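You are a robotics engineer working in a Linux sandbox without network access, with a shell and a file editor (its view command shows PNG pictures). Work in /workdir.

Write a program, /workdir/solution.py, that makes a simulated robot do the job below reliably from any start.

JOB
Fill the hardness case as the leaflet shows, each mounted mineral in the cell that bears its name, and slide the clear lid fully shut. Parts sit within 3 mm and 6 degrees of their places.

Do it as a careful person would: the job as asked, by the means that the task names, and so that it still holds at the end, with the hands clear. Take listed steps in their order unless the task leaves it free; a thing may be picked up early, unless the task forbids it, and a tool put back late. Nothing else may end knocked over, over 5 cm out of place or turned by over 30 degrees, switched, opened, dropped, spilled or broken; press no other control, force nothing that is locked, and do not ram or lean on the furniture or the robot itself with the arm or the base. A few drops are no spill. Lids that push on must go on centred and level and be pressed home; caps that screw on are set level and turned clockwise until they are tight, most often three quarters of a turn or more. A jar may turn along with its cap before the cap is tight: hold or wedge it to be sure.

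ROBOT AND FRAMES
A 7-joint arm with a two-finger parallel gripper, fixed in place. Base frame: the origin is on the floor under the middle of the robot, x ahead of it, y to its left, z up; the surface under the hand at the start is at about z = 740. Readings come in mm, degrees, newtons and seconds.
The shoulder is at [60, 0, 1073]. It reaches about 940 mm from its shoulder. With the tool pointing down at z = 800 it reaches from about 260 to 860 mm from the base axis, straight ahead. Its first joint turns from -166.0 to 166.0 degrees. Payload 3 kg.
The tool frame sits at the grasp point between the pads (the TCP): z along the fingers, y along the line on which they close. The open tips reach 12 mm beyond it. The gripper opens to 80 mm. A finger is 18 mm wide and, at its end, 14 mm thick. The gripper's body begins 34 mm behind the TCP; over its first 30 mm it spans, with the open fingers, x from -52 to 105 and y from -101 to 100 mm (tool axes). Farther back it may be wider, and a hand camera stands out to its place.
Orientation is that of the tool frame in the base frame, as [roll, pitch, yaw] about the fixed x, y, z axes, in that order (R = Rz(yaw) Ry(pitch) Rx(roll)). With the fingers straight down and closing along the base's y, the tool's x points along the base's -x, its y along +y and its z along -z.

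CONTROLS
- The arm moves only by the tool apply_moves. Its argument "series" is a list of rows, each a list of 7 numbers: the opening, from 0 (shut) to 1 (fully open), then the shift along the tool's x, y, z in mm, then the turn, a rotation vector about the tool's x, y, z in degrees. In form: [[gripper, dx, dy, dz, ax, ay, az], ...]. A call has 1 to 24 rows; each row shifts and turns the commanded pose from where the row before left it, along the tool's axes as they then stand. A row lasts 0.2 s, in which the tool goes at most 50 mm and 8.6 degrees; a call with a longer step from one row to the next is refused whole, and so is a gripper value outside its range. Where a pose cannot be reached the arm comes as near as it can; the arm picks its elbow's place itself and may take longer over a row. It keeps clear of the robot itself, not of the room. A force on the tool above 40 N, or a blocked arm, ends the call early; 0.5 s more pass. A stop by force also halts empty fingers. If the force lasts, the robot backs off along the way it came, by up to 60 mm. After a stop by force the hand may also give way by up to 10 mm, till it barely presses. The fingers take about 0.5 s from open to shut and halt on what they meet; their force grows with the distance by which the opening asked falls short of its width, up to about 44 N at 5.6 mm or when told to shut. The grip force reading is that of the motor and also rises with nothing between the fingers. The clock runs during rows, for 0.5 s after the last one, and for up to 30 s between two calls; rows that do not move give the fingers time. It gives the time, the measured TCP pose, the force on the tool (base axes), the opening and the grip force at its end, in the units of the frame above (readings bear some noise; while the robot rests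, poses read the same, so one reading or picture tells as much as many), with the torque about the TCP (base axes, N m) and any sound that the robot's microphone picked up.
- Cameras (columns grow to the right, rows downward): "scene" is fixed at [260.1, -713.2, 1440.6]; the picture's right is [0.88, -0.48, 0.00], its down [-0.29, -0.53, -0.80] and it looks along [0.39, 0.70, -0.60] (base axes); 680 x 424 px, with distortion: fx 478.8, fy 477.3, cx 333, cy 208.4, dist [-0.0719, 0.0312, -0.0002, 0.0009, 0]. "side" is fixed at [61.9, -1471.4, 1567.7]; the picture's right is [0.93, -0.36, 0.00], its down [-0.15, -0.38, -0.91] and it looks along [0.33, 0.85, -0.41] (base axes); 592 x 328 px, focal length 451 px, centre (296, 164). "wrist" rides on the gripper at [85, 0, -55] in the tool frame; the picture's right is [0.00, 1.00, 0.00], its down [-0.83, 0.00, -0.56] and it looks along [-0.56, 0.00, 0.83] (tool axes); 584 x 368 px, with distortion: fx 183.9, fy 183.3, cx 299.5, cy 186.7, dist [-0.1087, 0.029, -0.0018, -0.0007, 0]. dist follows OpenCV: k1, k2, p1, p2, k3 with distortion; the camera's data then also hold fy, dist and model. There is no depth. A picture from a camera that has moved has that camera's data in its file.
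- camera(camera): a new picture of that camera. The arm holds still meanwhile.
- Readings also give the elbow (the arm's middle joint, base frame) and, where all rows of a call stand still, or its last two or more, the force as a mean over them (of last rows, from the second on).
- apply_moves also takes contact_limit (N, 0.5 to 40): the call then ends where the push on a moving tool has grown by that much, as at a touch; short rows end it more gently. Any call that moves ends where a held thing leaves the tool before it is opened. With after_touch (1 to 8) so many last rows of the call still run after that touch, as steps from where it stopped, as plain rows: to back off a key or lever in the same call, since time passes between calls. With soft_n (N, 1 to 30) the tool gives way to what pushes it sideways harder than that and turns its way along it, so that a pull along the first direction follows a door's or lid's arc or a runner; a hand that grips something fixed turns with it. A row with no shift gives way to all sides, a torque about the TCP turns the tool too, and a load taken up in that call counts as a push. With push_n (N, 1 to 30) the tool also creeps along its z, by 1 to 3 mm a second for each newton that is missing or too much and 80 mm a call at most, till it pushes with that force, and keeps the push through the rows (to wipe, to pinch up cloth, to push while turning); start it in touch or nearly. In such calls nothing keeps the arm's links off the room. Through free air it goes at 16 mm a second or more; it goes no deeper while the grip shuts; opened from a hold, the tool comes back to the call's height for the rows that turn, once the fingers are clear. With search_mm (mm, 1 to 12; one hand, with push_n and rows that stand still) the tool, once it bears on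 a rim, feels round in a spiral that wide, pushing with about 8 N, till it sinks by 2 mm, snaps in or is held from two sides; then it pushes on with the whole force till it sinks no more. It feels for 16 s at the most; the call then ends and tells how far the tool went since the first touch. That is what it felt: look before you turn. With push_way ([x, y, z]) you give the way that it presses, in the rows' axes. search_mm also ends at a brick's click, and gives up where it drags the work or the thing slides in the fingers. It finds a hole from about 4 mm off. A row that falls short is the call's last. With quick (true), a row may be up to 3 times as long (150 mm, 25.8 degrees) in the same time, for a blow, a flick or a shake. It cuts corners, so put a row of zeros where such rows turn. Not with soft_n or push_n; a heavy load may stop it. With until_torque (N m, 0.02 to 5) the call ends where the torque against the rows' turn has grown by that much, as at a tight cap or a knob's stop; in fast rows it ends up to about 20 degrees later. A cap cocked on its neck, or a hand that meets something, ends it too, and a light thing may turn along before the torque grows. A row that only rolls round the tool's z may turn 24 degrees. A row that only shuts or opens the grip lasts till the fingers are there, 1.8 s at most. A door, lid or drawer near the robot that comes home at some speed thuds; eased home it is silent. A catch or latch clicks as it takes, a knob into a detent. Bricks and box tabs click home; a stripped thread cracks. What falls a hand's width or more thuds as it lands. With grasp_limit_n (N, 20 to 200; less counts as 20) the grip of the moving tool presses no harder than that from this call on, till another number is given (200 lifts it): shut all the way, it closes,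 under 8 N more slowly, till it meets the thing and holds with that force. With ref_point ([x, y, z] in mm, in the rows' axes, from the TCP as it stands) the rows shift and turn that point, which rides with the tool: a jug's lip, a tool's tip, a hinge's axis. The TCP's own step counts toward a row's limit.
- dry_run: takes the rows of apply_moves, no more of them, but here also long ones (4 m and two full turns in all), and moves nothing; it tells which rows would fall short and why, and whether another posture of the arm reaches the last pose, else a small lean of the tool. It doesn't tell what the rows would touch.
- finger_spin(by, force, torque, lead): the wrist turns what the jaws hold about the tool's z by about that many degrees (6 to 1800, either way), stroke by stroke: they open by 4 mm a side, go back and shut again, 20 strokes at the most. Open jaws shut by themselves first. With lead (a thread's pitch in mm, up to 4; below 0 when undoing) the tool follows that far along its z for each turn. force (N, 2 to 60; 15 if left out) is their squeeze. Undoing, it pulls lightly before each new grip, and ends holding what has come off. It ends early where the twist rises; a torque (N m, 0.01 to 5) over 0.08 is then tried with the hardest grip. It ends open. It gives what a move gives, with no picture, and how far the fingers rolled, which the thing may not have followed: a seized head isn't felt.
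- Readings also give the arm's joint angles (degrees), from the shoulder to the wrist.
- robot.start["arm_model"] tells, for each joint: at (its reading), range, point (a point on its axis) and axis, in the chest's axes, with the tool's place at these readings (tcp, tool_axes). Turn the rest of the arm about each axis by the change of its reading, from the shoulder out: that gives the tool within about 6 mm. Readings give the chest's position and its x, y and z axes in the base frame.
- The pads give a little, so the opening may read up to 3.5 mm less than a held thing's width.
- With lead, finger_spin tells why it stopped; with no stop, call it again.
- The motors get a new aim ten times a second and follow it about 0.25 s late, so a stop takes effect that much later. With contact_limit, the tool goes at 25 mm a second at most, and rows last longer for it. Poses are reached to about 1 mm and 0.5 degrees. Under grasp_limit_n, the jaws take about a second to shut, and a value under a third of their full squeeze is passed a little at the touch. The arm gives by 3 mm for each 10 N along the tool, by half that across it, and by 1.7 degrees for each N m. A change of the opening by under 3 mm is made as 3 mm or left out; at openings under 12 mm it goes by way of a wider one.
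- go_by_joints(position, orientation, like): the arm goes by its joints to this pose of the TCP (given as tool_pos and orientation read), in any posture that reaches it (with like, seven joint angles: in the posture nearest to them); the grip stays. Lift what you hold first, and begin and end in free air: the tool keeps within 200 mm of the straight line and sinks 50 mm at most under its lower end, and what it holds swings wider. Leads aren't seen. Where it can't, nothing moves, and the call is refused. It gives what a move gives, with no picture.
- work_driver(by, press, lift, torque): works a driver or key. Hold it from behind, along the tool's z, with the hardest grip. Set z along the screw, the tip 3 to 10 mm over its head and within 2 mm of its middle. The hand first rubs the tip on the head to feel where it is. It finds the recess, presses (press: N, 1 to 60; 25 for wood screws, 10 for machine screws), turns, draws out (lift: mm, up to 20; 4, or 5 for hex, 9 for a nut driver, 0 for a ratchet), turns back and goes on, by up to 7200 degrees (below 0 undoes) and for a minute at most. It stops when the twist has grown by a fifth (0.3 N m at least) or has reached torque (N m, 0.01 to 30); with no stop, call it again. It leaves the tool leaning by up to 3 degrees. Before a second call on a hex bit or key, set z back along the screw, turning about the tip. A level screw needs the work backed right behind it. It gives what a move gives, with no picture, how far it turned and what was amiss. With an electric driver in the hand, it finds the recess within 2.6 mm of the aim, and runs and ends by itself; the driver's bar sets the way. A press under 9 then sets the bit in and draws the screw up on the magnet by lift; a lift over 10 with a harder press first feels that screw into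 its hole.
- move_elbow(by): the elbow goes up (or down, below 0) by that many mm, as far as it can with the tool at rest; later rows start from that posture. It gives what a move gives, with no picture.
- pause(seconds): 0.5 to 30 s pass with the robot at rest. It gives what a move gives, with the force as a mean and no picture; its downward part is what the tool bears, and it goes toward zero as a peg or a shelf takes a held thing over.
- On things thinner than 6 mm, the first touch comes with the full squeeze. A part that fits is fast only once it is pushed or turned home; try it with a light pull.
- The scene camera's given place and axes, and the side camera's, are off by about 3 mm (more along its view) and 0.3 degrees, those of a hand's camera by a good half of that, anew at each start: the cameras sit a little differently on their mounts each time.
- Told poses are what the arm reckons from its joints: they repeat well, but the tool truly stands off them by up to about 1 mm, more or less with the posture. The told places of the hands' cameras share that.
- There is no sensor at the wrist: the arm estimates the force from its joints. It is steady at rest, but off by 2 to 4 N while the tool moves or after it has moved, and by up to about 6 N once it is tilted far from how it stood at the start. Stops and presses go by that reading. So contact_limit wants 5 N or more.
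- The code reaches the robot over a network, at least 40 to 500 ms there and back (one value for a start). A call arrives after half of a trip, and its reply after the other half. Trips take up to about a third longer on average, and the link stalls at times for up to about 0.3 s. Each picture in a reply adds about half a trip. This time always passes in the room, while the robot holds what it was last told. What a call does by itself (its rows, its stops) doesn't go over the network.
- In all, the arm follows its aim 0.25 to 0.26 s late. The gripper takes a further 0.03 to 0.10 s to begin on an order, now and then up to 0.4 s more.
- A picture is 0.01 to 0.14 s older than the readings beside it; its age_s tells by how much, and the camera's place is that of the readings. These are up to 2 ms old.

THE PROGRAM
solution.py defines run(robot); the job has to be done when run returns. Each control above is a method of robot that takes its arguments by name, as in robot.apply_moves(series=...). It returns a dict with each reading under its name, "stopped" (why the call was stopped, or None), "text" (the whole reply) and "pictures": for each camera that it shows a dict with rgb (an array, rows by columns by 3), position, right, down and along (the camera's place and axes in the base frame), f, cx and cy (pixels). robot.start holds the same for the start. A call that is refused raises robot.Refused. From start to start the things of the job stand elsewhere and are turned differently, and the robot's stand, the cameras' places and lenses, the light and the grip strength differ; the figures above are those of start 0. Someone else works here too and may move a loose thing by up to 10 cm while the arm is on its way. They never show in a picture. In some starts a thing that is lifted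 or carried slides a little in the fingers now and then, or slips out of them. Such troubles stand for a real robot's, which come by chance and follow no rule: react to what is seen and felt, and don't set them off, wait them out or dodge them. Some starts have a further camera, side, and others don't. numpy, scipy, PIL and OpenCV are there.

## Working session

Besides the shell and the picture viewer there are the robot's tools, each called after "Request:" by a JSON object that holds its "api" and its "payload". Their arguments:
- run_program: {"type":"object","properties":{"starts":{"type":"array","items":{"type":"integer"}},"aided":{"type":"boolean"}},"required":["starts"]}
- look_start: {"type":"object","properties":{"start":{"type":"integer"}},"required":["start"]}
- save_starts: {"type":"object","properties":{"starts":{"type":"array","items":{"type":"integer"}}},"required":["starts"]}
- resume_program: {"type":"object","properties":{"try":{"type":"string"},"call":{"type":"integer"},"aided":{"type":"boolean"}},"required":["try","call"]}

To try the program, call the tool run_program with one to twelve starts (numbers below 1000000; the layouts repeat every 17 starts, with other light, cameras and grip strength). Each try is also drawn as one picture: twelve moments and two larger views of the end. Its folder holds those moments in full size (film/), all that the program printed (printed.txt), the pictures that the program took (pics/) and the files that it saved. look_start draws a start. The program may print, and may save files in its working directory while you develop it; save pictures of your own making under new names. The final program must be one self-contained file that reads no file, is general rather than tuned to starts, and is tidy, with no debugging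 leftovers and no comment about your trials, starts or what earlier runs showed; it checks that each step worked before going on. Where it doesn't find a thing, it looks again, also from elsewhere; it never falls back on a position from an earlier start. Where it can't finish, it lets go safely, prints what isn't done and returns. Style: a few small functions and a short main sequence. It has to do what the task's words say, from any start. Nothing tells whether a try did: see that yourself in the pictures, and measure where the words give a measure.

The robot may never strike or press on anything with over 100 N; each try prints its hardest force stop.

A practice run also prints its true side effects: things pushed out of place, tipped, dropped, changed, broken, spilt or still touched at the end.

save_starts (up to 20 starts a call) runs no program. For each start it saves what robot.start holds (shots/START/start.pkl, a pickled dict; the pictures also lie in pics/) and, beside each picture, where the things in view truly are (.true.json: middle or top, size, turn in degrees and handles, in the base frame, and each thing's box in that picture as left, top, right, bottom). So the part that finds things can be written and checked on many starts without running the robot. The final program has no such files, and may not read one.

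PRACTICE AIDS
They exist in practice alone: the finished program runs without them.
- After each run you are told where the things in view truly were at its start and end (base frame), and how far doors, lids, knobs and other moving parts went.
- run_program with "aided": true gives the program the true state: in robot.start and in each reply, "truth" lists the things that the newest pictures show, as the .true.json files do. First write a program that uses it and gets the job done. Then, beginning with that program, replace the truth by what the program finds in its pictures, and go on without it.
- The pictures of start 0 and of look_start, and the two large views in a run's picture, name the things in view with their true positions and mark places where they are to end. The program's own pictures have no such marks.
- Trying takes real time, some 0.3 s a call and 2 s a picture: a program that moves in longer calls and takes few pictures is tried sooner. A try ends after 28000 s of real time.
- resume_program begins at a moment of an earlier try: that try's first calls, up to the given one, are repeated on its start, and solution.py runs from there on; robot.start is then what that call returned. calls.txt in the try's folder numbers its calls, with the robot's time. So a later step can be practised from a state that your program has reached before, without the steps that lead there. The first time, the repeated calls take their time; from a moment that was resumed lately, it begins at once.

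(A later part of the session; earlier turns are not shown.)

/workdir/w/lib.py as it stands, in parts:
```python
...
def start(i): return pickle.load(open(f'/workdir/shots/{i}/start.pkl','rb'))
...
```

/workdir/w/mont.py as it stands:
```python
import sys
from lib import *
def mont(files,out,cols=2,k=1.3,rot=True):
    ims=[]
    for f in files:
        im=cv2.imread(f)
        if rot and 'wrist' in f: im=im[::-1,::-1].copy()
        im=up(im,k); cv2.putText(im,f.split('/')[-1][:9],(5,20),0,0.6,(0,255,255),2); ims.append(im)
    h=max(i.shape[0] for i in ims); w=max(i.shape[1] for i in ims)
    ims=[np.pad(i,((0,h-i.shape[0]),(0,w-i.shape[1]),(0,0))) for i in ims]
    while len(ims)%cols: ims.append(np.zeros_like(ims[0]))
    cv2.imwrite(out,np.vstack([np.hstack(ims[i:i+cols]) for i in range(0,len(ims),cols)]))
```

View /workdir/w/a.png

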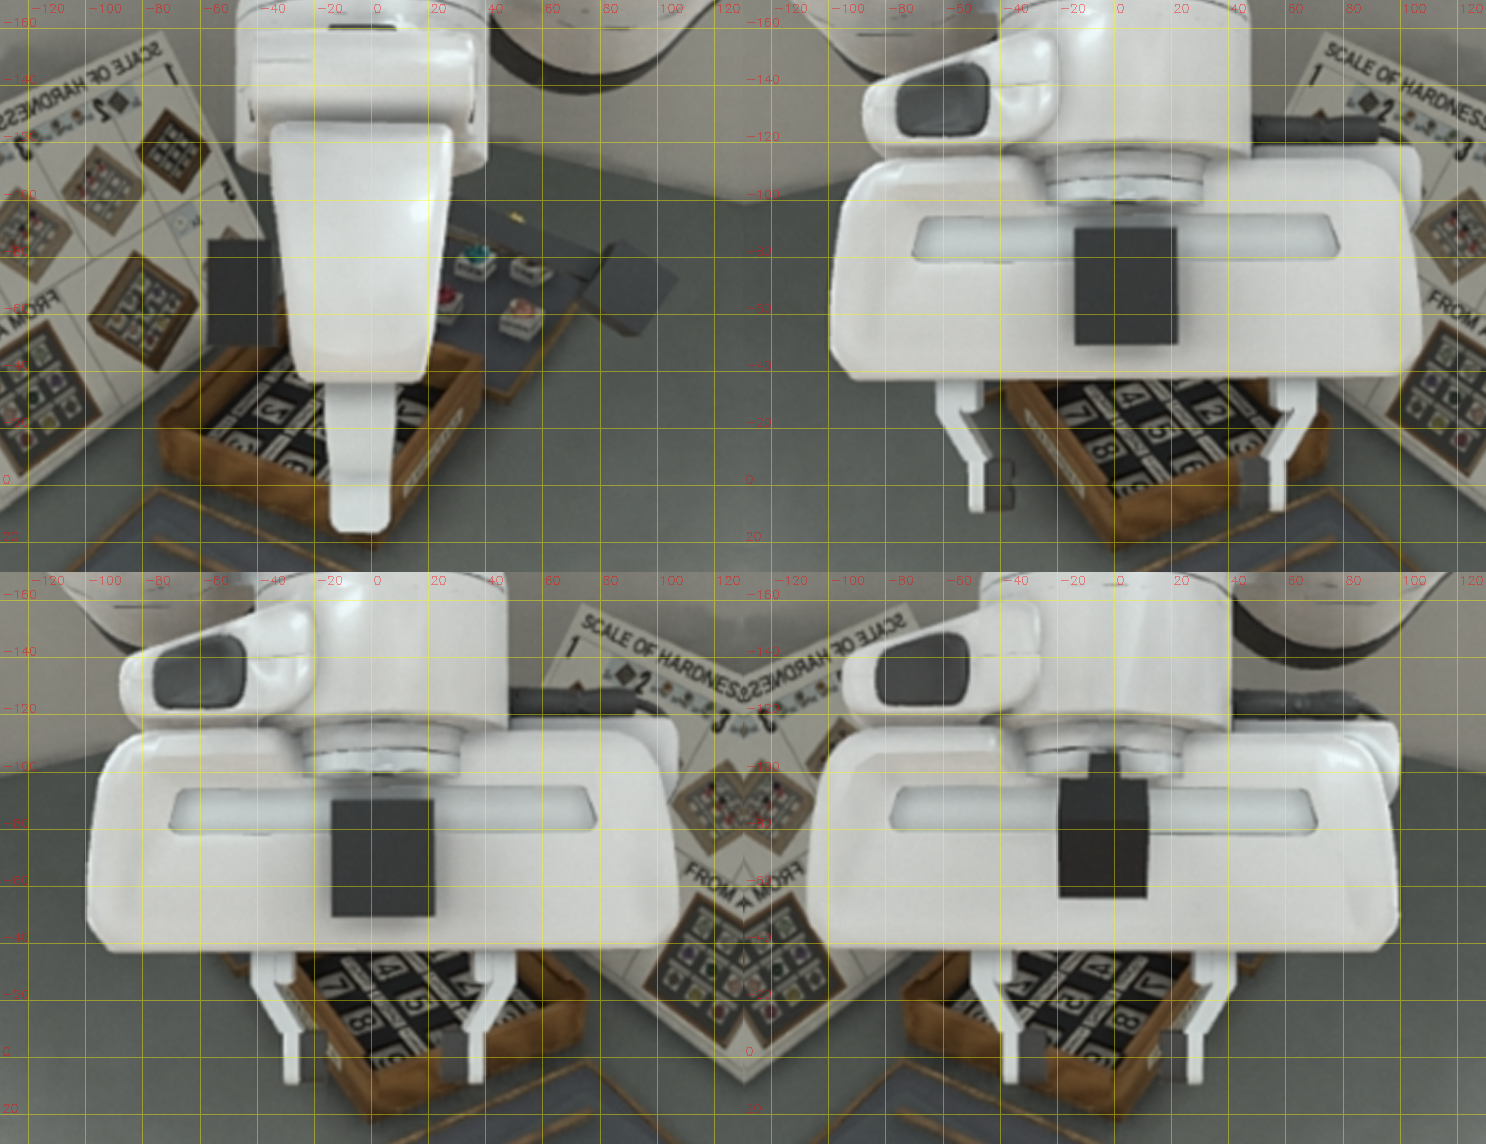

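```bash
cd /workdir; cat > w/mv.py <<'E'
import numpy as np, cv2, pickle
from scipy.spatial.transform import Rotation as Rot
def rot(ax,deg): return Rot.from_euler(ax,deg,degrees=True).as_matrix()
class Arm:
    def __init__(s, robot):
        s.robot=robot; s.last=robot.start; s.grip=1.0; s.sync(1)
    def sync(s,k):
        p=np.array(s.last['tool_pos'],float); R=Rot.from_euler('xyz',s.last['orientation'],degrees=True).as_matrix()
        if k==1: s.pos,s.R=p,R
        else:
            s.pos=s.pos+k*(p-s.pos); s.R=s.R@Rot.from_rotvec(k*Rot.from_matrix(s.R.T@R).as_rotvec()).as_matrix()
    def move(s,pos=None,R=None,grip=None,step=45,turn=8,rest=1,**kw):
        if R is None: R=s.R
        if pos is None: pos=s.pos
        if grip is not None: s.grip=grip
        pos=np.array(pos,float)
        rv=Rot.from_matrix(s.R.T@R).as_rotvec()
        n=int(max(1,np.ceil(np.linalg.norm(pos-s.pos)/step),np.ceil(np.degrees(np.linalg.norm(rv))/turn)))
        rows=[];Rk=s.R
        d=(pos-s.pos)/n
        for k in range(n):
            rows.append([s.grip,*map(float,Rk.T@d),*map(float,np.degrees(rv/n))]); Rk=Rk@Rot.from_rotvec(rv/n).as_matrix()
        rows+=[[s.grip,0,0,0,0,0,0]]*rest
        for k in range(0,len(rows),24):
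            s.last=s.robot.apply_moves(series=rows[k:k+24],**kw)
            if s.last['stopped']: print('   stopped:',s.last['stopped']); break
        s.pos,s.R=pos,R
        s.sync(1 if s.last['stopped'] or np.linalg.norm(pos-s.last['tool_pos'])>2.5 else .3)
        return s.last
def down(yaw=0,pitch=0,roll=0):
    return rot('z',yaw)@rot('y',-pitch)@rot('x',roll)@np.diag([-1.,1,-1])
CAM=np.array([85,0,-55.])
def cam_at(p,R): return np.array(p,float)-R@CAM
def p(tag,r): print(tag,r['time'],r['tool_pos'],r['orientation'],r['contact_force'],r['ft_torque'],r['opening'],r['gripper_force'])
E
cat w/mv.py > solution.py; cat >> solution.py <<'E'
def run(robot):
    a=Arm(robot)
    def case():
        T={t['name']:t for t in a.last['truth']}; c=T['hardness case']; return np.array(c['centre'][:2]+[0]),c['yaw']+90
    c,yaw=case(); Rz=rot('z',yaw)
    a.move(c+[0,0,850],down(yaw),grip=34/80)
    def probe(tag,x,y,z0=800,z1=755,g=34,R=None):
        c,yaw=case()
        a.move(c+Rz@[x,y,825],down(yaw) if R is None else R,grip=g/80)
        a.move(c+Rz@[x,y,z0])
        r=a.move(c+Rz@[x,y,z1],step=2.5,contact_limit=6); p(tag,r); print('   ',case())
        if tag.startswith('x'): print(r['text'])
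        a.move(a.pos*[1,1,0]+[0,0,825])
    probe('x foam mid',0,0)
    probe('body left',0,30,g=34)
    probe('body left, tips in pocket',0,58,g=0)
    probe('tips in mid pocket',0,0,g=0)
    for y in (54,56,58,60,62,65): probe('col1 y=%d'%y,0,y,z0=805)
    for y in (-58,-62): probe('col3 y=%d'%y,0,y,z0=805)
    probe('row1',58,0); probe('row3',-58,0)
    a.move(c+Rz@[0,-104,850]); probe('right wall',0,-104.5,z0=815,z1=795,g=0)
    a.move(c+Rz@[0,0,850])
E
```

```text
(no output)
```

Request:
{"api": "run_program", "payload": {"starts": [0], "aided": true}}

```text
start 0: the program ran to its end; ended at 124 s after 63 calls; force stops 0; side effects: none; picture: runs/005_start0/film.png
truly, at the start (base frame, mm): hardness case middle [680.0, -22.0, 771.0], turned -91.0 degrees; mounted talc middle [680.0, 154.0, 768.0], turned -86.0 degrees; mounted gypsum middle [758.0, 306.0, 766.0], turned -97.0 degrees; mounted calcite middle [538.0, 377.0, 756.0], turned 171.0 degrees; mounted fluorite middle [779.0, 183.0, 766.0], turned -10.0 degrees; mounted apatite middle [674.0, 296.0, 767.0], turned -179.0 degrees; mounted orthoclase middle [586.0, 220.0, 766.0], turned 2.0 degrees; mounted quartz middle [615.0, 318.0, 766.0], turned -166.0 degrees; mounted topaz middle [669.0, 389.0, 759.0], turned 60.0 degrees; mounted corundum middle [670.0, 203.0, 766.0], turned 83.0 degrees; sliding lid middle [653.0, -316.0, 769.0], turned 9.0 degrees
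truly, at the end (base frame, mm): hardness case middle [600.0, -19.0, 771.0], turned -91.0 degrees; mounted talc middle [680.0, 154.0, 768.0], turned -86.0 degrees; mounted gypsum middle [758.0, 306.0, 766.0], turned -97.0 degrees; mounted calcite middle [538.0, 377.0, 756.0], turned 171.0 degrees; mounted fluorite middle [779.0, 183.0, 766.0], turned -10.0 degrees; mounted apatite middle [674.0, 296.0, 767.0], turned -179.0 degrees; mounted orthoclase middle [586.0, 220.0, 766.0], turned 2.0 degrees; mounted quartz middle [615.0, 318.0, 766.0], turned -166.0 degrees; mounted topaz middle [669.0, 389.0, 759.0], turned 60.0 degrees; mounted corundum middle [670.0, 203.0, 766.0], turned 83.0 degrees; sliding lid middle [653.0, -316.0, 769.0], turned 9.0 degrees; hardness case leaflet middle [955.0, -29.0, 873.0], turned -85.0 degrees; mineral board middle [680.0, 230.0, 746.0], turned -90.0 degrees; lid board middle [645.0, -287.0, 748.0], turned -89.0 degrees
78.6] [0.8, -0.2, 0.6] [0.16, 0.2, 0.0] 33.8 0.0
    (array([600., -19.,   0.]), -1.0)
   stopped: stopped in row 11: the force on the tool changed by as much as was asked; the commanded pose now lies on the row's line, as far along as the tool got
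col1 y=60 65.1 [601.3, 41.4, 782.8] [179.6, 0.2, 179.1] [0.5, -1.0, 2.2] [0.05, 0.24, 0.07] 33.8 0.2
    (array([600., -19.,   0.]), -1.0)
   stopped: stopped in row 12: the force on the tool changed by as much as was asked; the commanded pose now lies on the row's line, as far along as the tool got
col1 y=62 72.0 [601.2, 41.1, 783.0] [179.8, 0.1, 179.1] [0.3, -2.9, 4.2] [0.1, 0.15, 0.05] 33.4 0.1
    (array([600., -19.,   0.]), -1.0)
   stopped: stopped in row 8: the force on the tool changed by as much as was asked; the commanded pose now lies on the row's line, as far along as the tool got
col1 y=65 78.2 [601.1, 45.8, 790.9] [180.0, -0.2, 179.0] [1.7, -2.8, 2.5] [0.17, 0.31, 0.11] 33.8 0.1
    (array([600., -19.,   0.]), -1.0)
   stopped: stopped in row 17: the force on the tool changed by as much as was asked; the commanded pose now lies on the row's line, as far along as the tool got
col3 y=-58 86.7 [599.0, -76.4, 767.8] [-179.9, -0.2, 179.1] [1.2, -0.4, 1.5] [0.01, 0.33, 0.12] 33.8 0.1
    (array([600., -19.,   0.]), -1.0)
   stopped: stopped in row 14: the force on the tool changed by as much as was asked; the commanded pose now lies on the row's line, as far along as the tool got
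col3 y=-62 94.2 [599.7, -79.8, 776.2] [-179.6, 0.2, 179.0] [0.9, 0.8, 1.0] [-0.1, 0.26, 0.02] 33.8 0.1
    (array([600., -19.,   0.]), -1.0)
   stopped: stopped in row 16: the force on the tool changed by as much as was asked; the commanded pose now lies on the row's line, as far along as the tool got
row1 104.0 [657.3, -20.5, 767.9] [179.7, 0.0, 178.8] [0.1, -0.5, 1.9] [0.09, 0.13, 0.06] 33.8 0.1
    (array([600., -19.,   0.]), -1.0)
   stopped: stopped in row 15: the force on the tool changed by as much as was asked; the commanded pose now lies on the row's line, as far along as the tool got
row3 112.1 [542.0, -17.9, 767.8] [180.0, -0.1, 178.9] [1.0, 0.1, 1.6] [0.07, 0.36, 0.11] 33.8 0.0
    (array([600., -19.,   0.]), -1.0)
   stopped: stopped in row 6: the force on the tool changed by as much as was asked; the commanded pose now lies on the row's line, as far along as the tool got
right wall 120.1 [598.5, -123.4, 804.6] [-180.0, -0.2, 178.9] [-1.1, 1.3, 6.6] [-0.05, 0.29, 0.03] 0.0 34.0
    (array([600., -19.,   0.]), -1.0)
```

```bash
cd /workdir; cat runs/005*/printed.txt
```

```text
   stopped: stopped in row 16: the force on the tool changed by as much as was asked; the commanded pose now lies on the row's line, as far along as the tool got
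x foam mid 10.3 [609.7, -19.4, 767.8] [180.0, -0.2, 179.1] [1.8, -0.6, 0.9] [-0.07, 0.33, -0.04] 33.4 0.1
    (array([600., -19.,   0.]), -1.0)
time: 10.3
tool_pos: [609.7, -19.4, 767.8]
orientation: [180.0, -0.2, 179.1]
contact_force: [1.8, -0.6, 0.9]
ft_torque: [-0.07, 0.33, -0.04]
opening: 33.4
gripper_force: 0.1
joint angles: [15.9, 33.6, -15.8, 124.4, 21.1, 24.7, -15.8]
elbow: [298.0, 44.1, 1291.9]
joints allow a turn about the tool's z of: [160.0, -250.0]
chest position: [0.0, -0.0, 1073.0]
chest axes: [[1.0, 0.0, 0.0], [0.0, 1.0, 0.0], [0.0, 0.0, 1.0]]
stopped in row 16: the force on the tool changed by as much as was asked; the commanded pose now lies on the row's line, as far along as the tool got
   stopped: stopped in row 15: the force on the tool changed by as much as was asked; the commanded pose now lies on the row's line, as far along as the tool got
body left 18.0 [600.7, 11.6, 768.2] [-180.0, 0.0, 179.1] [1.1, 0.0, 1.6] [-0.07, 0.29, 0.14] 33.4 0.1
    (array([600., -19.,   0.]), -1.0)
   stopped: stopped in row 16: the force on the tool changed by as much as was asked; the commanded pose now lies on the row's line, as far along as the tool got
body left, tips in pocket 25.9 [601.9, 38.9, 768.4] [-180.0, 0.1, 179.1] [-0.2, -0.5, 1.7] [-0.07, 0.05, 0.11] 0.0 34.6
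    (array([600., -19.,   0.]), -1.0)
   stopped: stopped in row 18: the force on the tool changed by as much as was asked; the commanded pose now lies on the row's line, as far along as the tool got
tips in mid pocket 34.4 [599.6, -19.3, 761.9] [-179.9, 0.0, 178.7] [0.0, 0.0, 1.2] [0.08, 0.04, 0.1] 0.0 34.2
    (array([600., -19.,   0.]), -1.0)
   stopped: stopped in row 18: the force on the tool changed by as much as was asked; the commanded pose now lies on the row's line, as far along as the tool got
col1 y=54 42.9 [601.3, 35.4, 768.2] [-180.0, 0.0, 179.2] [0.7, -0.2, 1.9] [0.07, 0.24, 0.03] 33.8 0.1
    (array([600., -19.,   0.]), -1.0)
   stopped: stopped in row 18: the force on the tool changed by as much as was asked; the commanded pose now lies on the row's line, as far along as the tool got
col1 y=56 51.1 [601.3, 37.2, 768.4] [-180.0, 0.0, 179.1] [0.2, -0.9, 1.1] [0.07, 0.17, 0.0] 33.8 0.1
    (array([600., -19.,   0.]), -1.0)
   stopped: stopped in row 12: the force on the tool changed by as much as was asked; the commanded pose now lies on the row's line, as far along as the tool got
col1 y=58 58.4 [600.4, 39.1, 780.4] [-179.9, 0.0, 178.6] [0.8, -0.2, 0.6] [0.16, 0.2, 0.0] 33.8 0.0
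    (array([600., -19.,   0.]), -1.0)
   stopped: stopped in row 11: the force on the tool changed by as much as was asked; the commanded pose now lies on the row's line, as far along as the tool got
col1 y=60 65.1 [601.3, 41.4, 782.8] [179.6, 0.2, 179.1] [0.5, -1.0, 2.2] [0.05, 0.24, 0.07] 33.8 0.2
    (array([600., -19.,   0.]), -1.0)
   stopped: stopped in row 12: the force on the tool changed by as much as was asked; the commanded pose now lies on the row's line, as far along as the tool got
col1 y=62 72.0 [601.2, 41.1, 783.0] [179.8, 0.1, 179.1] [0.3, -2.9, 4.2] [0.1, 0.15, 0.05] 33.4 0.1
    (array([600., -19.,   0.]), -1.0)
   stopped: stopped in row 8: the force on the tool changed by as much as was asked; the commanded pose now lies on the row's line, as far along as the tool got
col1 y=65 78.2 [601.1, 45.8, 790.9] [180.0, -0.2, 179.0] [1.7, -2.8, 2.5] [0.17, 0.31, 0.11] 33.8 0.1
    (array([600., -19.,   0.]), -1.0)
   stopped: stopped in row 17: the force on the tool changed by as much as was asked; the commanded pose now lies on the row's line, as far along as the tool got
col3 y=-58 86.7 [599.0, -76.4, 767.8] [-179.9, -0.2, 179.1] [1.2, -0.4, 1.5] [0.01, 0.33, 0.12] 33.8 0.1
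    (array([600., -19.,   0.]), -1.0)
   stopped: stopped in row 14: the force on the tool changed by as much as was asked; the commanded pose now lies on the row's line, as far along as the tool got
col3 y=-62 94.2 [599.7, -79.8, 776.2] [-179.6, 0.2, 179.0] [0.9, 0.8, 1.0] [-0.1, 0.26, 0.02] 33.8 0.1
    (array([600., -19.,   0.]), -1.0)
   stopped: stopped in row 16: the force on the tool changed by as much as was asked; the commanded pose now lies on the row's line, as far along as the tool got
row1 104.0 [657.3, -20.5, 767.9] [179.7, 0.0, 178.8] [0.1, -0.5, 1.9] [0.09, 0.13, 0.06] 33.8 0.1
    (array([600., -19.,   0.]), -1.0)
   stopped: stopped in row 15: the force on the tool changed by as much as was asked; the commanded pose now lies on the row's line, as far along as the tool got
row3 112.1 [542.0, -17.9, 767.8] [180.0, -0.1, 178.9] [1.0, 0.1, 1.6] [0.07, 0.36, 0.11] 33.8 0.0
    (array([600., -19.,   0.]), -1.0)
   stopped: stopped in row 6: the force on the tool changed by as much as was asked; the commanded pose now lies on the row's line, as far along as the tool got
right wall 120.1 [598.5, -123.4, 804.6] [-180.0, -0.2, 178.9] [-1.1, 1.3, 6.6] [-0.05, 0.29, 0.03] 0.0 34.0
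    (array([600., -19.,   0.]), -1.0)
```

```bash
cd /workdir; cat w/mv.py > solution.py; cat >> solution.py <<'E'
def run(robot):
    a=Arm(robot)
    def T(n):
        t={t['name']:t for t in a.last['truth']}[n]; return np.array(t['centre'][:2]+[0]),t['yaw'],t
    def pic(): robot.camera(camera='wrist')
    quarter = 90 if robot.start['tool_pos'][1]<300 else 0
    a.move([620,-200,950],down(0)); a.last={**a.last,**robot.camera(camera='wrist')}
    l,ly,t=T('sliding lid')
    a.move(l+[0,0,850],down(0)); a.last={**a.last,**robot.camera(camera='wrist')}
    l,ly,t=T('sliding lid'); print(t)
    gy=(ly+quarter+90)%180-90      # camera looks along the sliding direction
    a.move(l+[0,0,820],down(gy),grip=.55); pic()
    p('down',a.move(l+[0,0,775],step=10))
    p('shut',a.move(grip=0,rest=0)); pic()
    p('lift',a.move(l+[0,0,830],step=15)); pic()
    c,cy,_=T('hardness case'); cy+=90; Rz=rot('z',cy)
    p('turn',a.move(c+Rz@[0,-240,830],down(cy+90),step=20,turn=5)); a.last={**a.last,**robot.camera(camera='wrist')}
    print(T('sliding lid'),T('hardness case'))
    c,cy,_=T('hardness case'); cy+=90; Rz=rot('z',cy)
    z=793+18
    p('pre',a.move(c+Rz@[0,-225,z+2],down(cy+90),step=10)); pic()
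    print(T('sliding lid'),T('hardness case'))
    for y in (-210,-200):
        p('in%d'%y,a.move(c+Rz@[0,y,z+2],step=4,contact_limit=8)); print(T('sliding lid')[2],T('hardness case')[:2]); pic()
    for y in (-190,-170,-130,-90,-50,-20,-10,-5,0,4,8,12):
        p('in%d'%y,a.move(c+Rz@[0,y,z+.3],step=4,contact_limit=15)); print('     ',T('sliding lid')[2],T('hardness case')[:2])
        if y in(-170,-90,0): pic()
    p('open',a.move(grip=.6)); a.move(a.pos+[0,0,60]); pic()
    a.move(c+[20,0,930],down(0)); pic()
    a.move(c+Rz@[0,60,900],down(cy+90)); pic()
    a.move(c+Rz@[0,-60,880],down(cy+90)); pic()
E
```

```text
(no output)
```

Request:
{"api": "run_program", "payload": {"starts": [0,17], "aided": true}}

```text
start 0: the program ran to its end; ended at 66 s after 43 calls; force stops 0; side effects: none; picture: runs/006_start0/film.png
truly, at the start (base frame, mm): hardness case middle [680.0, -22.0, 771.0], turned -91.0 degrees; mounted talc middle [680.0, 154.0, 768.0], turned -86.0 degrees; mounted gypsum middle [758.0, 306.0, 766.0], turned -97.0 degrees; mounted calcite middle [538.0, 377.0, 756.0], turned 171.0 degrees; mounted fluorite middle [779.0, 183.0, 766.0], turned -10.0 degrees; mounted apatite middle [674.0, 296.0, 767.0], turned -179.0 degrees; mounted orthoclase middle [586.0, 220.0, 766.0], turned 2.0 degrees; mounted quartz middle [615.0, 318.0, 766.0], turned -166.0 degrees; mounted topaz middle [669.0, 389.0, 759.0], turned 60.0 degrees; mounted corundum middle [670.0, 203.0, 766.0], turned 83.0 degrees; sliding lid middle [653.0, -316.0, 769.0], turned 9.0 degrees
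truly, at the end (base frame, mm): hardness case middle [680.0, -7.0, 771.0], turned -90.0 degrees; mounted talc middle [680.0, 154.0, 768.0], turned -86.0 degrees; mounted gypsum middle [758.0, 306.0, 766.0], turned -97.0 degrees; mounted calcite middle [538.0, 377.0, 756.0], turned 171.0 degrees; mounted fluorite middle [779.0, 183.0, 766.0], turned -10.0 degrees; mounted apatite middle [674.0, 296.0, 767.0], turned -179.0 degrees; mounted orthoclase middle [586.0, 220.0, 766.0], turned 2.0 degrees; mounted quartz middle [615.0, 318.0, 766.0], turned -166.0 degrees; mounted topaz middle [669.0, 389.0, 759.0], turned 60.0 degrees; mounted corundum middle [670.0, 203.0, 766.0], turned 83.0 degrees; sliding lid middle [681.0, -11.0, 805.0], turned 90.0 degrees; lid board middle [645.0, -287.0, 748.0], turned -89.0 degrees; hardness case leaflet middle [955.0, -29.0, 873.0], turned -85.0 degrees; mineral board middle [680.0, 230.0, 746.0], turned -90.0 degrees
', 'centre': [679.0, -112.0, 806.0], 'size': [208.0, 207.0, 24.0], 'yaw': 90.0, 'tilt': 0, 'foot_top_z': [794.0, 819.0]} (array([680., -22.,   0.]), -91.0)
in-50 40.8 [678.9, -71.2, 811.9] [179.9, 0.2, -90.6] [1.3, -0.5, -1.6] [0.06, 0.2, 0.03] 23.6 43.9
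      {'name': 'sliding lid', 'centre': [680.0, -72.0, 806.0], 'size': [208.0, 207.0, 24.0], 'yaw': 90.0, 'tilt': 0, 'foot_top_z': [794.0, 818.0]} (array([680., -21.,   0.]), -91.0)
in-20 43.4 [679.1, -42.3, 812.1] [180.0, 0.1, -90.6] [1.1, -0.2, 0.0] [0.09, 0.14, 0.04] 23.6 43.6
      {'name': 'sliding lid', 'centre': [680.0, -43.0, 806.0], 'size': [208.0, 207.0, 24.0], 'yaw': 90.0, 'tilt': 0, 'foot_top_z': [794.0, 818.0]} (array([680., -21.,   0.]), -91.0)
in-10 45.0 [679.2, -32.0, 811.8] [-180.0, 0.1, -90.7] [1.0, -0.1, 0.3] [0.03, 0.22, 0.02] 23.6 43.7
      {'name': 'sliding lid', 'centre': [680.0, -32.0, 806.0], 'size': [208.0, 207.0, 24.0], 'yaw': 90.0, 'tilt': 0, 'foot_top_z': [794.0, 818.0]} (array([680., -21.,   0.]), -91.0)
in-5 46.5 [679.6, -26.8, 811.5] [180.0, 0.1, -90.6] [1.0, -0.2, 0.3] [0.04, 0.21, 0.06] 23.6 44.1
      {'name': 'sliding lid', 'centre': [680.0, -27.0, 805.0], 'size': [208.0, 207.0, 24.0], 'yaw': 90.0, 'tilt': 0, 'foot_top_z': [793.0, 818.0]} (array([680., -21.,   0.]), -91.0)
in0 47.9 [680.3, -24.0, 811.7] [-180.0, 0.0, -90.9] [1.1, -3.9, 0.4] [-0.01, 0.17, -0.04] 23.6 44.3
      {'name': 'sliding lid', 'centre': [681.0, -24.0, 806.0], 'size': [208.0, 207.0, 24.0], 'yaw': 89.0, 'tilt': 0, 'foot_top_z': [794.0, 818.0]} (array([680., -20.,   0.]), -91.0)
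in4 49.8 [679.9, -18.4, 811.9] [-180.0, 0.0, -90.8] [0.3, -3.7, -0.3] [0.09, 0.01, 0.06] 23.6 44.3
      {'name': 'sliding lid', 'centre': [681.0, -19.0, 806.0], 'size': [208.0, 207.0, 24.0], 'yaw': 89.0, 'tilt': 0, 'foot_top_z': [793.0, 818.0]} (array([680., -15.,   0.]), -91.0)
in8 51.2 [680.2, -15.0, 811.6] [-180.0, 0.0, -90.8] [0.6, -4.5, -0.4] [0.01, 0.01, 0.07] 23.6 43.7
      {'name': 'sliding lid', 'centre': [681.0, -15.0, 805.0], 'size': [208.0, 207.0, 24.0], 'yaw': 89.0, 'tilt': 0, 'foot_top_z': [793.0, 818.0]} (array([680., -11.,   0.]), -91.0)
in12 52.7 [680.5, -10.6, 811.4] [-180.0, 0.0, -90.7] [0.8, -4.0, 0.0] [0.0, 0.06, 0.1] 23.6 43.8
      {'name': 'sliding lid', 'centre': [681.0, -11.0, 805.0], 'size': [208.0, 207.0, 24.0], 'yaw': 90.0, 'tilt': 0, 'foot_top_z': [793.0, 818.0]} (array([680.,  -7.,   0.]), -90.0)
open 54.2 [680.5, -8.4, 811.5] [-180.0, 0.0, -90.7] [0.8, -0.5, 1.6] [0.14, 0.15, 0.02] 48.6 0.1

start 17: the program ran to its end; ended at 58 s after 44 calls; force stops 0; side effects: none; picture: runs/006_start17/film.png
truly, at the start (base frame, mm): hardness case middle [680.0, -22.0, 771.0], turned -91.0 degrees; mounted talc middle [680.0, 154.0, 768.0], turned -86.0 degrees; mounted gypsum middle [758.0, 306.0, 766.0], turned -97.0 degrees; mounted calcite middle [538.0, 377.0, 756.0], turned 171.0 degrees; mounted fluorite middle [779.0, 183.0, 766.0], turned -10.0 degrees; mounted apatite middle [674.0, 296.0, 767.0], turned -179.0 degrees; mounted orthoclase middle [586.0, 220.0, 766.0], turned 2.0 degrees; mounted quartz middle [615.0, 318.0, 766.0], turned -166.0 degrees; mounted topaz middle [669.0, 389.0, 759.0], turned 60.0 degrees; mounted corundum middle [670.0, 203.0, 766.0], turned 83.0 degrees; sliding lid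 middle [653.0, -316.0, 769.0], turned 9.0 degrees; mineral board middle [680.0, 230.0, 746.0], turned -90.0 degrees
truly, at the end (base frame, mm): hardness case middle [680.0, -7.0, 771.0], turned -91.0 degrees; mounted talc middle [680.0, 154.0, 768.0], turned -86.0 degrees; mounted gypsum middle [758.0, 306.0, 766.0], turned -97.0 degrees; mounted calcite middle [538.0, 377.0, 756.0], turned 171.0 degrees; mounted fluorite middle [779.0, 183.0, 766.0], turned -10.0 degrees; mounted apatite middle [674.0, 296.0, 767.0], turned -179.0 degrees; mounted orthoclase middle [586.0, 220.0, 766.0], turned 2.0 degrees; mounted quartz middle [615.0, 318.0, 766.0], turned -166.0 degrees; mounted topaz middle [669.0, 389.0, 759.0], turned 60.0 degrees; mounted corundum middle [670.0, 203.0, 766.0], turned 83.0 degrees; sliding lid middle [680.0, -11.0, 805.0], turned 179.0 degrees; lid board middle [645.0, -287.0, 748.0], turned -89.0 degrees; hardness case leaflet middle [955.0, -29.0, 873.0], turned -85.0 degrees; mineral board middle [680.0, 230.0, 746.0], turned -90.0 degrees
5.0], 'size': [208.0, 207.0, 24.0], 'yaw': 179.0, 'tilt': 0, 'foot_top_z': [793.0, 817.0]} (array([680., -22.,   0.]), -91.0)
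in-50 37.1 [678.6, -72.2, 811.7] [180.0, 0.0, -91.2] [0.0, -0.2, -1.4] [0.15, 0.06, -0.15] 23.8 22.3
      {'name': 'sliding lid', 'centre': [679.0, -72.0, 805.0], 'size': [208.0, 207.0, 24.0], 'yaw': 179.0, 'tilt': 0, 'foot_top_z': [793.0, 818.0]} (array([680., -22.,   0.]), -91.0)
in-20 39.5 [679.5, -40.9, 811.2] [-180.0, 0.0, -91.1] [1.0, -0.8, -0.5] [0.06, -0.01, 0.09] 23.8 22.0
      {'name': 'sliding lid', 'centre': [679.0, -41.0, 805.0], 'size': [208.0, 207.0, 24.0], 'yaw': 179.0, 'tilt': 0, 'foot_top_z': [793.0, 817.0]} (array([680., -22.,   0.]), -91.0)
in-10 40.8 [679.5, -31.4, 811.1] [-180.0, 0.0, -91.2] [0.4, -2.1, 1.3] [0.19, 0.21, -0.05] 23.8 21.7
      {'name': 'sliding lid', 'centre': [680.0, -32.0, 805.0], 'size': [208.0, 207.0, 24.0], 'yaw': 179.0, 'tilt': 0, 'foot_top_z': [793.0, 817.0]} (array([680., -22.,   0.]), -91.0)
in-5 42.0 [679.9, -27.8, 811.5] [-180.0, 0.0, -91.2] [0.7, -1.7, -0.3] [0.11, 0.02, -0.03] 23.8 21.8
      {'name': 'sliding lid', 'centre': [680.0, -28.0, 805.0], 'size': [208.0, 207.0, 24.0], 'yaw': 179.0, 'tilt': 0, 'foot_top_z': [793.0, 817.0]} (array([680., -22.,   0.]), -91.0)
in0 43.1 [679.8, -24.0, 811.4] [-180.0, -0.1, -91.2] [0.1, -5.1, -0.7] [0.14, 0.02, -0.05] 23.8 21.9
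      {'name': 'sliding lid', 'centre': [680.0, -24.0, 805.0], 'size': [208.0, 207.0, 24.0], 'yaw': 179.0, 'tilt': 0, 'foot_top_z': [793.0, 818.0]} (array([680., -21.,   0.]), -91.0)
in4 44.4 [679.8, -19.1, 811.6] [-180.0, -0.1, -91.1] [-1.9, -5.3, -2.1] [0.2, -0.13, -0.15] 23.8 21.9
      {'name': 'sliding lid', 'centre': [680.0, -20.0, 806.0], 'size': [208.0, 207.0, 24.0], 'yaw': 179.0, 'tilt': 0, 'foot_top_z': [793.0, 818.0]} (array([680., -16.,   0.]), -91.0)
in8 45.6 [679.9, -15.2, 811.6] [180.0, -0.2, -90.9] [-0.1, -4.7, -2.0] [0.14, 0.05, -0.01] 23.8 22.1
      {'name': 'sliding lid', 'centre': [680.0, -16.0, 806.0], 'size': [208.0, 207.0, 24.0], 'yaw': 179.0, 'tilt': 0, 'foot_top_z': [793.0, 818.0]} (array([680., -12.,   0.]), -91.0)
in12 46.7 [680.2, -9.9, 811.6] [180.0, -0.1, -90.9] [-0.3, -6.2, -2.8] [0.14, 0.14, -0.09] 23.8 22.0
      {'name': 'sliding lid', 'centre': [680.0, -11.0, 805.0], 'size': [208.0, 207.0, 24.0], 'yaw': 179.0, 'tilt': 0, 'foot_top_z': [793.0, 818.0]} (array([680.,  -7.,   0.]), -91.0)
open 48.3 [680.0, -10.0, 811.7] [180.0, -0.1, -90.9] [-0.2, -0.8, -1.5] [0.08, 0.05, 0.04] 47.7 0.1
```

```bash
cd /workdir; ls runs; for d in runs/006* runs/007*; do sed -e "s/'name': 'sliding lid', //; s/'size': \[208.0, 207.0, 24.0\], //" $d/printed.txt | cut -c1-220; done
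```

```text
002_start0
003_start17
004_start0
005_start0
006_start0
006_start17
{'centre': [653.0, -316.0, 769.0], 'yaw': 9.0, 'tilt': 0, 'foot_top_z': [757.0, 781.0]}
down 10.4 [652.9, -315.8, 774.8] [-179.8, 0.2, -171.3] [2.0, -0.3, 1.7] [0.02, 0.24, 0.17] 44.1 0.0
shut 12.2 [652.9, -315.7, 774.9] [-179.8, 0.2, -171.3] [-0.3, 1.5, 6.7] [0.13, 0.23, 0.01] 23.6 43.9
lift 14.5 [652.9, -316.0, 830.5] [-179.8, 0.2, -171.2] [0.5, -0.1, -0.5] [0.0, 0.26, -0.05] 23.6 43.8
turn 19.4 [675.3, -262.2, 830.6] [179.9, 0.0, -91.1] [0.6, -0.4, -0.7] [0.06, 0.1, 0.14] 23.6 43.9
(array([ 676., -263.,    0.]), 89.0, {'centre': [676.0, -263.0, 825.0], 'yaw': 89.0, 'tilt': 0, 'foot_top_z': [812.0, 838.0]}) (array([680., -22.,   0.]), -91.0, {'name': 'hardness case', 'centre': [680.0, -22.0, 771.0],
pre 21.6 [676.1, -247.9, 813.5] [179.9, 0.0, -91.1] [0.1, 0.7, -0.7] [0.04, 0.11, 0.14] 23.6 44.4
(array([ 677., -248.,    0.]), 89.0, {'centre': [677.0, -248.0, 807.0], 'yaw': 89.0, 'tilt': 0, 'foot_top_z': [794.0, 820.0]}) (array([680., -22.,   0.]), -91.0, {'name': 'hardness case', 'centre': [680.0, -22.0, 771.0],
in-210 23.8 [676.3, -231.9, 813.5] [179.9, 0.0, -91.1] [1.5, -0.5, -1.1] [0.11, 0.17, -0.04] 23.6 43.9
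{'centre': [677.0, -232.0, 808.0], 'yaw': 89.0, 'tilt': 0, 'foot_top_z': [795.0, 821.0]} (array([680., -22.,   0.]), -91.0)
in-200 26.1 [676.3, -222.2, 812.6] [179.9, 0.0, -91.1] [-0.1, -0.8, -1.0] [0.14, 0.07, 0.07] 23.6 44.3
{'centre': [677.0, -223.0, 807.0], 'yaw': 89.0, 'tilt': 0, 'foot_top_z': [794.0, 820.0]} (array([680., -22.,   0.]), -91.0)
in-190 28.2 [676.4, -212.0, 811.5] [180.0, 0.1, -90.7] [1.6, -1.0, -0.8] [0.15, 0.1, -0.1] 23.6 44.0
      {'centre': [677.0, -212.0, 806.0], 'yaw': 90.0, 'tilt': 0, 'foot_top_z': [793.0, 818.0]} (array([680., -22.,   0.]), -91.0)
in-170 30.4 [677.5, -192.5, 811.6] [180.0, 0.1, -90.7] [1.0, -0.7, -0.5] [0.03, 0.18, -0.02] 23.6 44.2
      {'centre': [678.0, -193.0, 806.0], 'yaw': 90.0, 'tilt': 0, 'foot_top_z': [793.0, 818.0]} (array([680., -22.,   0.]), -91.0)
in-130 34.2 [677.6, -151.9, 811.7] [180.0, 0.1, -90.7] [0.6, -0.3, -1.7] [-0.07, 0.06, -0.01] 23.6 44.1
      {'centre': [678.0, -152.0, 806.0], 'yaw': 90.0, 'tilt': 0, 'foot_top_z': [793.0, 818.0]} (array([680., -22.,   0.]), -91.0)
in-90 37.2 [677.8, -111.3, 811.9] [180.0, 0.1, -90.7] [1.6, -0.3, -0.7] [0.06, 0.3, 0.01] 23.6 43.6
      {'centre': [679.0, -112.0, 806.0], 'yaw': 90.0, 'tilt': 0, 'foot_top_z': [794.0, 819.0]} (array([680., -22.,   0.]), -91.0)
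in-50 40.8 [678.9, -71.2, 811.9] [179.9, 0.2, -90.6] [1.3, -0.5, -1.6] [0.06, 0.2, 0.03] 23.6 43.9
      {'centre': [680.0, -72.0, 806.0], 'yaw': 90.0, 'tilt': 0, 'foot_top_z': [794.0, 818.0]} (array([680., -21.,   0.]), -91.0)
in-20 43.4 [679.1, -42.3, 812.1] [180.0, 0.1, -90.6] [1.1, -0.2, 0.0] [0.09, 0.14, 0.04] 23.6 43.6
      {'centre': [680.0, -43.0, 806.0], 'yaw': 90.0, 'tilt': 0, 'foot_top_z': [794.0, 818.0]} (array([680., -21.,   0.]), -91.0)
in-10 45.0 [679.2, -32.0, 811.8] [-180.0, 0.1, -90.7] [1.0, -0.1, 0.3] [0.03, 0.22, 0.02] 23.6 43.7
      {'centre': [680.0, -32.0, 806.0], 'yaw': 90.0, 'tilt': 0, 'foot_top_z': [794.0, 818.0]} (array([680., -21.,   0.]), -91.0)
in-5 46.5 [679.6, -26.8, 811.5] [180.0, 0.1, -90.6] [1.0, -0.2, 0.3] [0.04, 0.21, 0.06] 23.6 44.1
      {'centre': [680.0, -27.0, 805.0], 'yaw': 90.0, 'tilt': 0, 'foot_top_z': [793.0, 818.0]} (array([680., -21.,   0.]), -91.0)
in0 47.9 [680.3, -24.0, 811.7] [-180.0, 0.0, -90.9] [1.1, -3.9, 0.4] [-0.01, 0.17, -0.04] 23.6 44.3
      {'centre': [681.0, -24.0, 806.0], 'yaw': 89.0, 'tilt': 0, 'foot_top_z': [794.0, 818.0]} (array([680., -20.,   0.]), -91.0)
in4 49.8 [679.9, -18.4, 811.9] [-180.0, 0.0, -90.8] [0.3, -3.7, -0.3] [0.09, 0.01, 0.06] 23.6 44.3
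      {'centre': [681.0, -19.0, 806.0], 'yaw': 89.0, 'tilt': 0, 'foot_top_z': [793.0, 818.0]} (array([680., -15.,   0.]), -91.0)
in8 51.2 [680.2, -15.0, 811.6] [-180.0, 0.0, -90.8] [0.6, -4.5, -0.4] [0.01, 0.01, 0.07] 23.6 43.7
      {'centre': [681.0, -15.0, 805.0], 'yaw': 89.0, 'tilt': 0, 'foot_top_z': [793.0, 818.0]} (array([680., -11.,   0.]), -91.0)
in12 52.7 [680.5, -10.6, 811.4] [-180.0, 0.0, -90.7] [0.8, -4.0, 0.0] [0.0, 0.06, 0.1] 23.6 43.8
      {'centre': [681.0, -11.0, 805.0], 'yaw': 90.0, 'tilt': 0, 'foot_top_z': [793.0, 818.0]} (array([680.,  -7.,   0.]), -90.0)
open 54.2 [680.5, -8.4, 811.5] [-180.0, 0.0, -90.7] [0.8, -0.5, 1.6] [0.14, 0.15, 0.02] 48.6 0.1
{'centre': [653.0, -316.0, 769.0], 'yaw': 9.0, 'tilt': 0, 'foot_top_z': [757.0, 781.0]}
down 9.5 [653.3, -315.8, 776.0] [-179.9, 0.1, 99.2] [-0.4, -0.1, 0.1] [0.12, 0.04, -0.1] 44.1 0.1
shut 10.4 [653.2, -315.7, 776.1] [-179.9, 0.1, 99.2] [-0.4, 0.0, 0.1] [0.13, -0.09, -0.13] 23.8 21.8
lift 12.1 [652.4, -316.0, 830.6] [-179.9, 0.1, 99.2] [0.6, -1.6, -0.6] [0.34, 0.13, -0.15] 23.8 21.7
turn 20.3 [675.7, -262.2, 830.7] [180.0, 0.0, -91.1] [-0.7, -0.8, -1.2] [0.08, 0.05, 0.07] 23.8 22.3
(array([ 676., -262.,    0.]), 179.0, {'centre': [676.0, -262.0, 824.0], 'yaw': 179.0, 'tilt': 0, 'foot_top_z': [811.0, 836.0]}) (array([680., -22.,   0.]), -91.0, {'name': 'hardness case', 'centre': [680.0, -22.0, 771.0
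pre 21.8 [675.5, -246.4, 813.2] [180.0, 0.0, -91.2] [1.1, -1.4, -0.1] [0.23, 0.12, -0.02] 23.8 21.8
(array([ 676., -246.,    0.]), 179.0, {'centre': [676.0, -246.0, 806.0], 'yaw': 179.0, 'tilt': 0, 'foot_top_z': [794.0, 819.0]}) (array([680., -22.,   0.]), -91.0, {'name': 'hardness case', 'centre': [680.0, -22.0, 771.0
in-210 23.4 [676.2, -232.0, 813.5] [180.0, 0.0, -91.2] [0.1, -1.9, -1.4] [0.1, -0.07, 0.04] 23.8 22.2
{'centre': [676.0, -232.0, 807.0], 'yaw': 179.0, 'tilt': 0, 'foot_top_z': [794.0, 819.0]} (array([680., -22.,   0.]), -91.0)
in-200 24.9 [676.5, -221.8, 813.6] [180.0, 0.0, -91.2] [-0.3, -1.6, -2.3] [0.21, -0.06, -0.07] 23.8 21.7
{'centre': [676.0, -222.0, 807.0], 'yaw': 179.0, 'tilt': 0, 'foot_top_z': [794.0, 819.0]} (array([680., -22.,   0.]), -91.0)
in-190 26.3 [677.0, -212.1, 811.5] [180.0, 0.1, -91.2] [0.4, -0.1, 0.3] [0.19, 0.16, -0.13] 23.8 22.1
      {'centre': [677.0, -212.0, 805.0], 'yaw': 179.0, 'tilt': 0, 'foot_top_z': [792.0, 817.0]} (array([680., -22.,   0.]), -91.0)
in-170 28.3 [677.4, -192.3, 811.0] [180.0, 0.0, -91.2] [-0.2, -1.2, -0.4] [0.18, 0.0, 0.12] 23.8 21.9
      {'centre': [677.0, -192.0, 804.0], 'yaw': 179.0, 'tilt': 1, 'foot_top_z': [791.0, 818.0]} (array([680., -22.,   0.]), -91.0)
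in-130 31.3 [678.0, -152.7, 811.3] [180.0, 0.0, -91.2] [-0.2, -1.4, 0.5] [0.24, 0.24, 0.03] 23.8 21.8
      {'centre': [678.0, -153.0, 805.0], 'yaw': 179.0, 'tilt': 1, 'foot_top_z': [791.0, 818.0]} (array([680., -22.,   0.]), -91.0)
in-90 34.3 [678.9, -111.8, 811.5] [180.0, 0.0, -91.2] [0.8, 0.4, 0.0] [0.0, -0.18, 0.0] 23.8 22.2
      {'centre': [679.0, -112.0, 805.0], 'yaw': 179.0, 'tilt': 0, 'foot_top_z': [793.0, 817.0]} (array([680., -22.,   0.]), -91.0)
in-50 37.1 [678.6, -72.2, 811.7] [180.0, 0.0, -91.2] [0.0, -0.2, -1.4] [0.15, 0.06, -0.15] 23.8 22.3
      {'centre': [679.0, -72.0, 805.0], 'yaw': 179.0, 'tilt': 0, 'foot_top_z': [793.0, 818.0]} (array([680., -22.,   0.]), -91.0)
in-20 39.5 [679.5, -40.9, 811.2] [-180.0, 0.0, -91.1] [1.0, -0.8, -0.5] [0.06, -0.01, 0.09] 23.8 22.0
      {'centre': [679.0, -41.0, 805.0], 'yaw': 179.0, 'tilt': 0, 'foot_top_z': [793.0, 817.0]} (array([680., -22.,   0.]), -91.0)
in-10 40.8 [679.5, -31.4, 811.1] [-180.0, 0.0, -91.2] [0.4, -2.1, 1.3] [0.19, 0.21, -0.05] 23.8 21.7
      {'centre': [680.0, -32.0, 805.0], 'yaw': 179.0, 'tilt': 0, 'foot_top_z': [793.0, 817.0]} (array([680., -22.,   0.]), -91.0)
in-5 42.0 [679.9, -27.8, 811.5] [-180.0, 0.0, -91.2] [0.7, -1.7, -0.3] [0.11, 0.02, -0.03] 23.8 21.8
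      {'centre': [680.0, -28.0, 805.0], 'yaw': 179.0, 'tilt': 0, 'foot_top_z': [793.0, 817.0]} (array([680., -22.,   0.]), -91.0)
in0 43.1 [679.8, -24.0, 811.4] [-180.0, -0.1, -91.2] [0.1, -5.1, -0.7] [0.14, 0.02, -0.05] 23.8 21.9
      {'centre': [680.0, -24.0, 805.0], 'yaw': 179.0, 'tilt': 0, 'foot_top_z': [793.0, 818.0]} (array([680., -21.,   0.]), -91.0)
in4 44.4 [679.8, -19.1, 811.6] [-180.0, -0.1, -91.1] [-1.9, -5.3, -2.1] [0.2, -0.13, -0.15] 23.8 21.9
      {'centre': [680.0, -20.0, 806.0], 'yaw': 179.0, 'tilt': 0, 'foot_top_z': [793.0, 818.0]} (array([680., -16.,   0.]), -91.0)
in8 45.6 [679.9, -15.2, 811.6] [180.0, -0.2, -90.9] [-0.1, -4.7, -2.0] [0.14, 0.05, -0.01] 23.8 22.1
      {'centre': [680.0, -16.0, 806.0], 'yaw': 179.0, 'tilt': 0, 'foot_top_z': [793.0, 818.0]} (array([680., -12.,   0.]), -91.0)
in12 46.7 [680.2, -9.9, 811.6] [180.0, -0.1, -90.9] [-0.3, -6.2, -2.8] [0.14, 0.14, -0.09] 23.8 22.0
      {'centre': [680.0, -11.0, 805.0], 'yaw': 179.0, 'tilt': 0, 'foot_top_z': [793.0, 818.0]} (array([680.,  -7.,   0.]), -91.0)
open 48.3 [680.0, -10.0, 811.7] [180.0, -0.1, -90.9] [-0.2, -0.8, -1.5] [0.08, 0.05, 0.04] 47.7 0.1sed: can't read runs/007*/printed.txt: No such file or directory
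```

```bash
cd /workdir/w; python3 -c "
from mont import *
fs=sorted(glob.glob('../runs/006_start0/pics/*wrist.png'))[1:]
print(len(fs))
mont([fs[i] for i in (4,6,9,11,13,14)],'a.png')
"
```

```text
16
```

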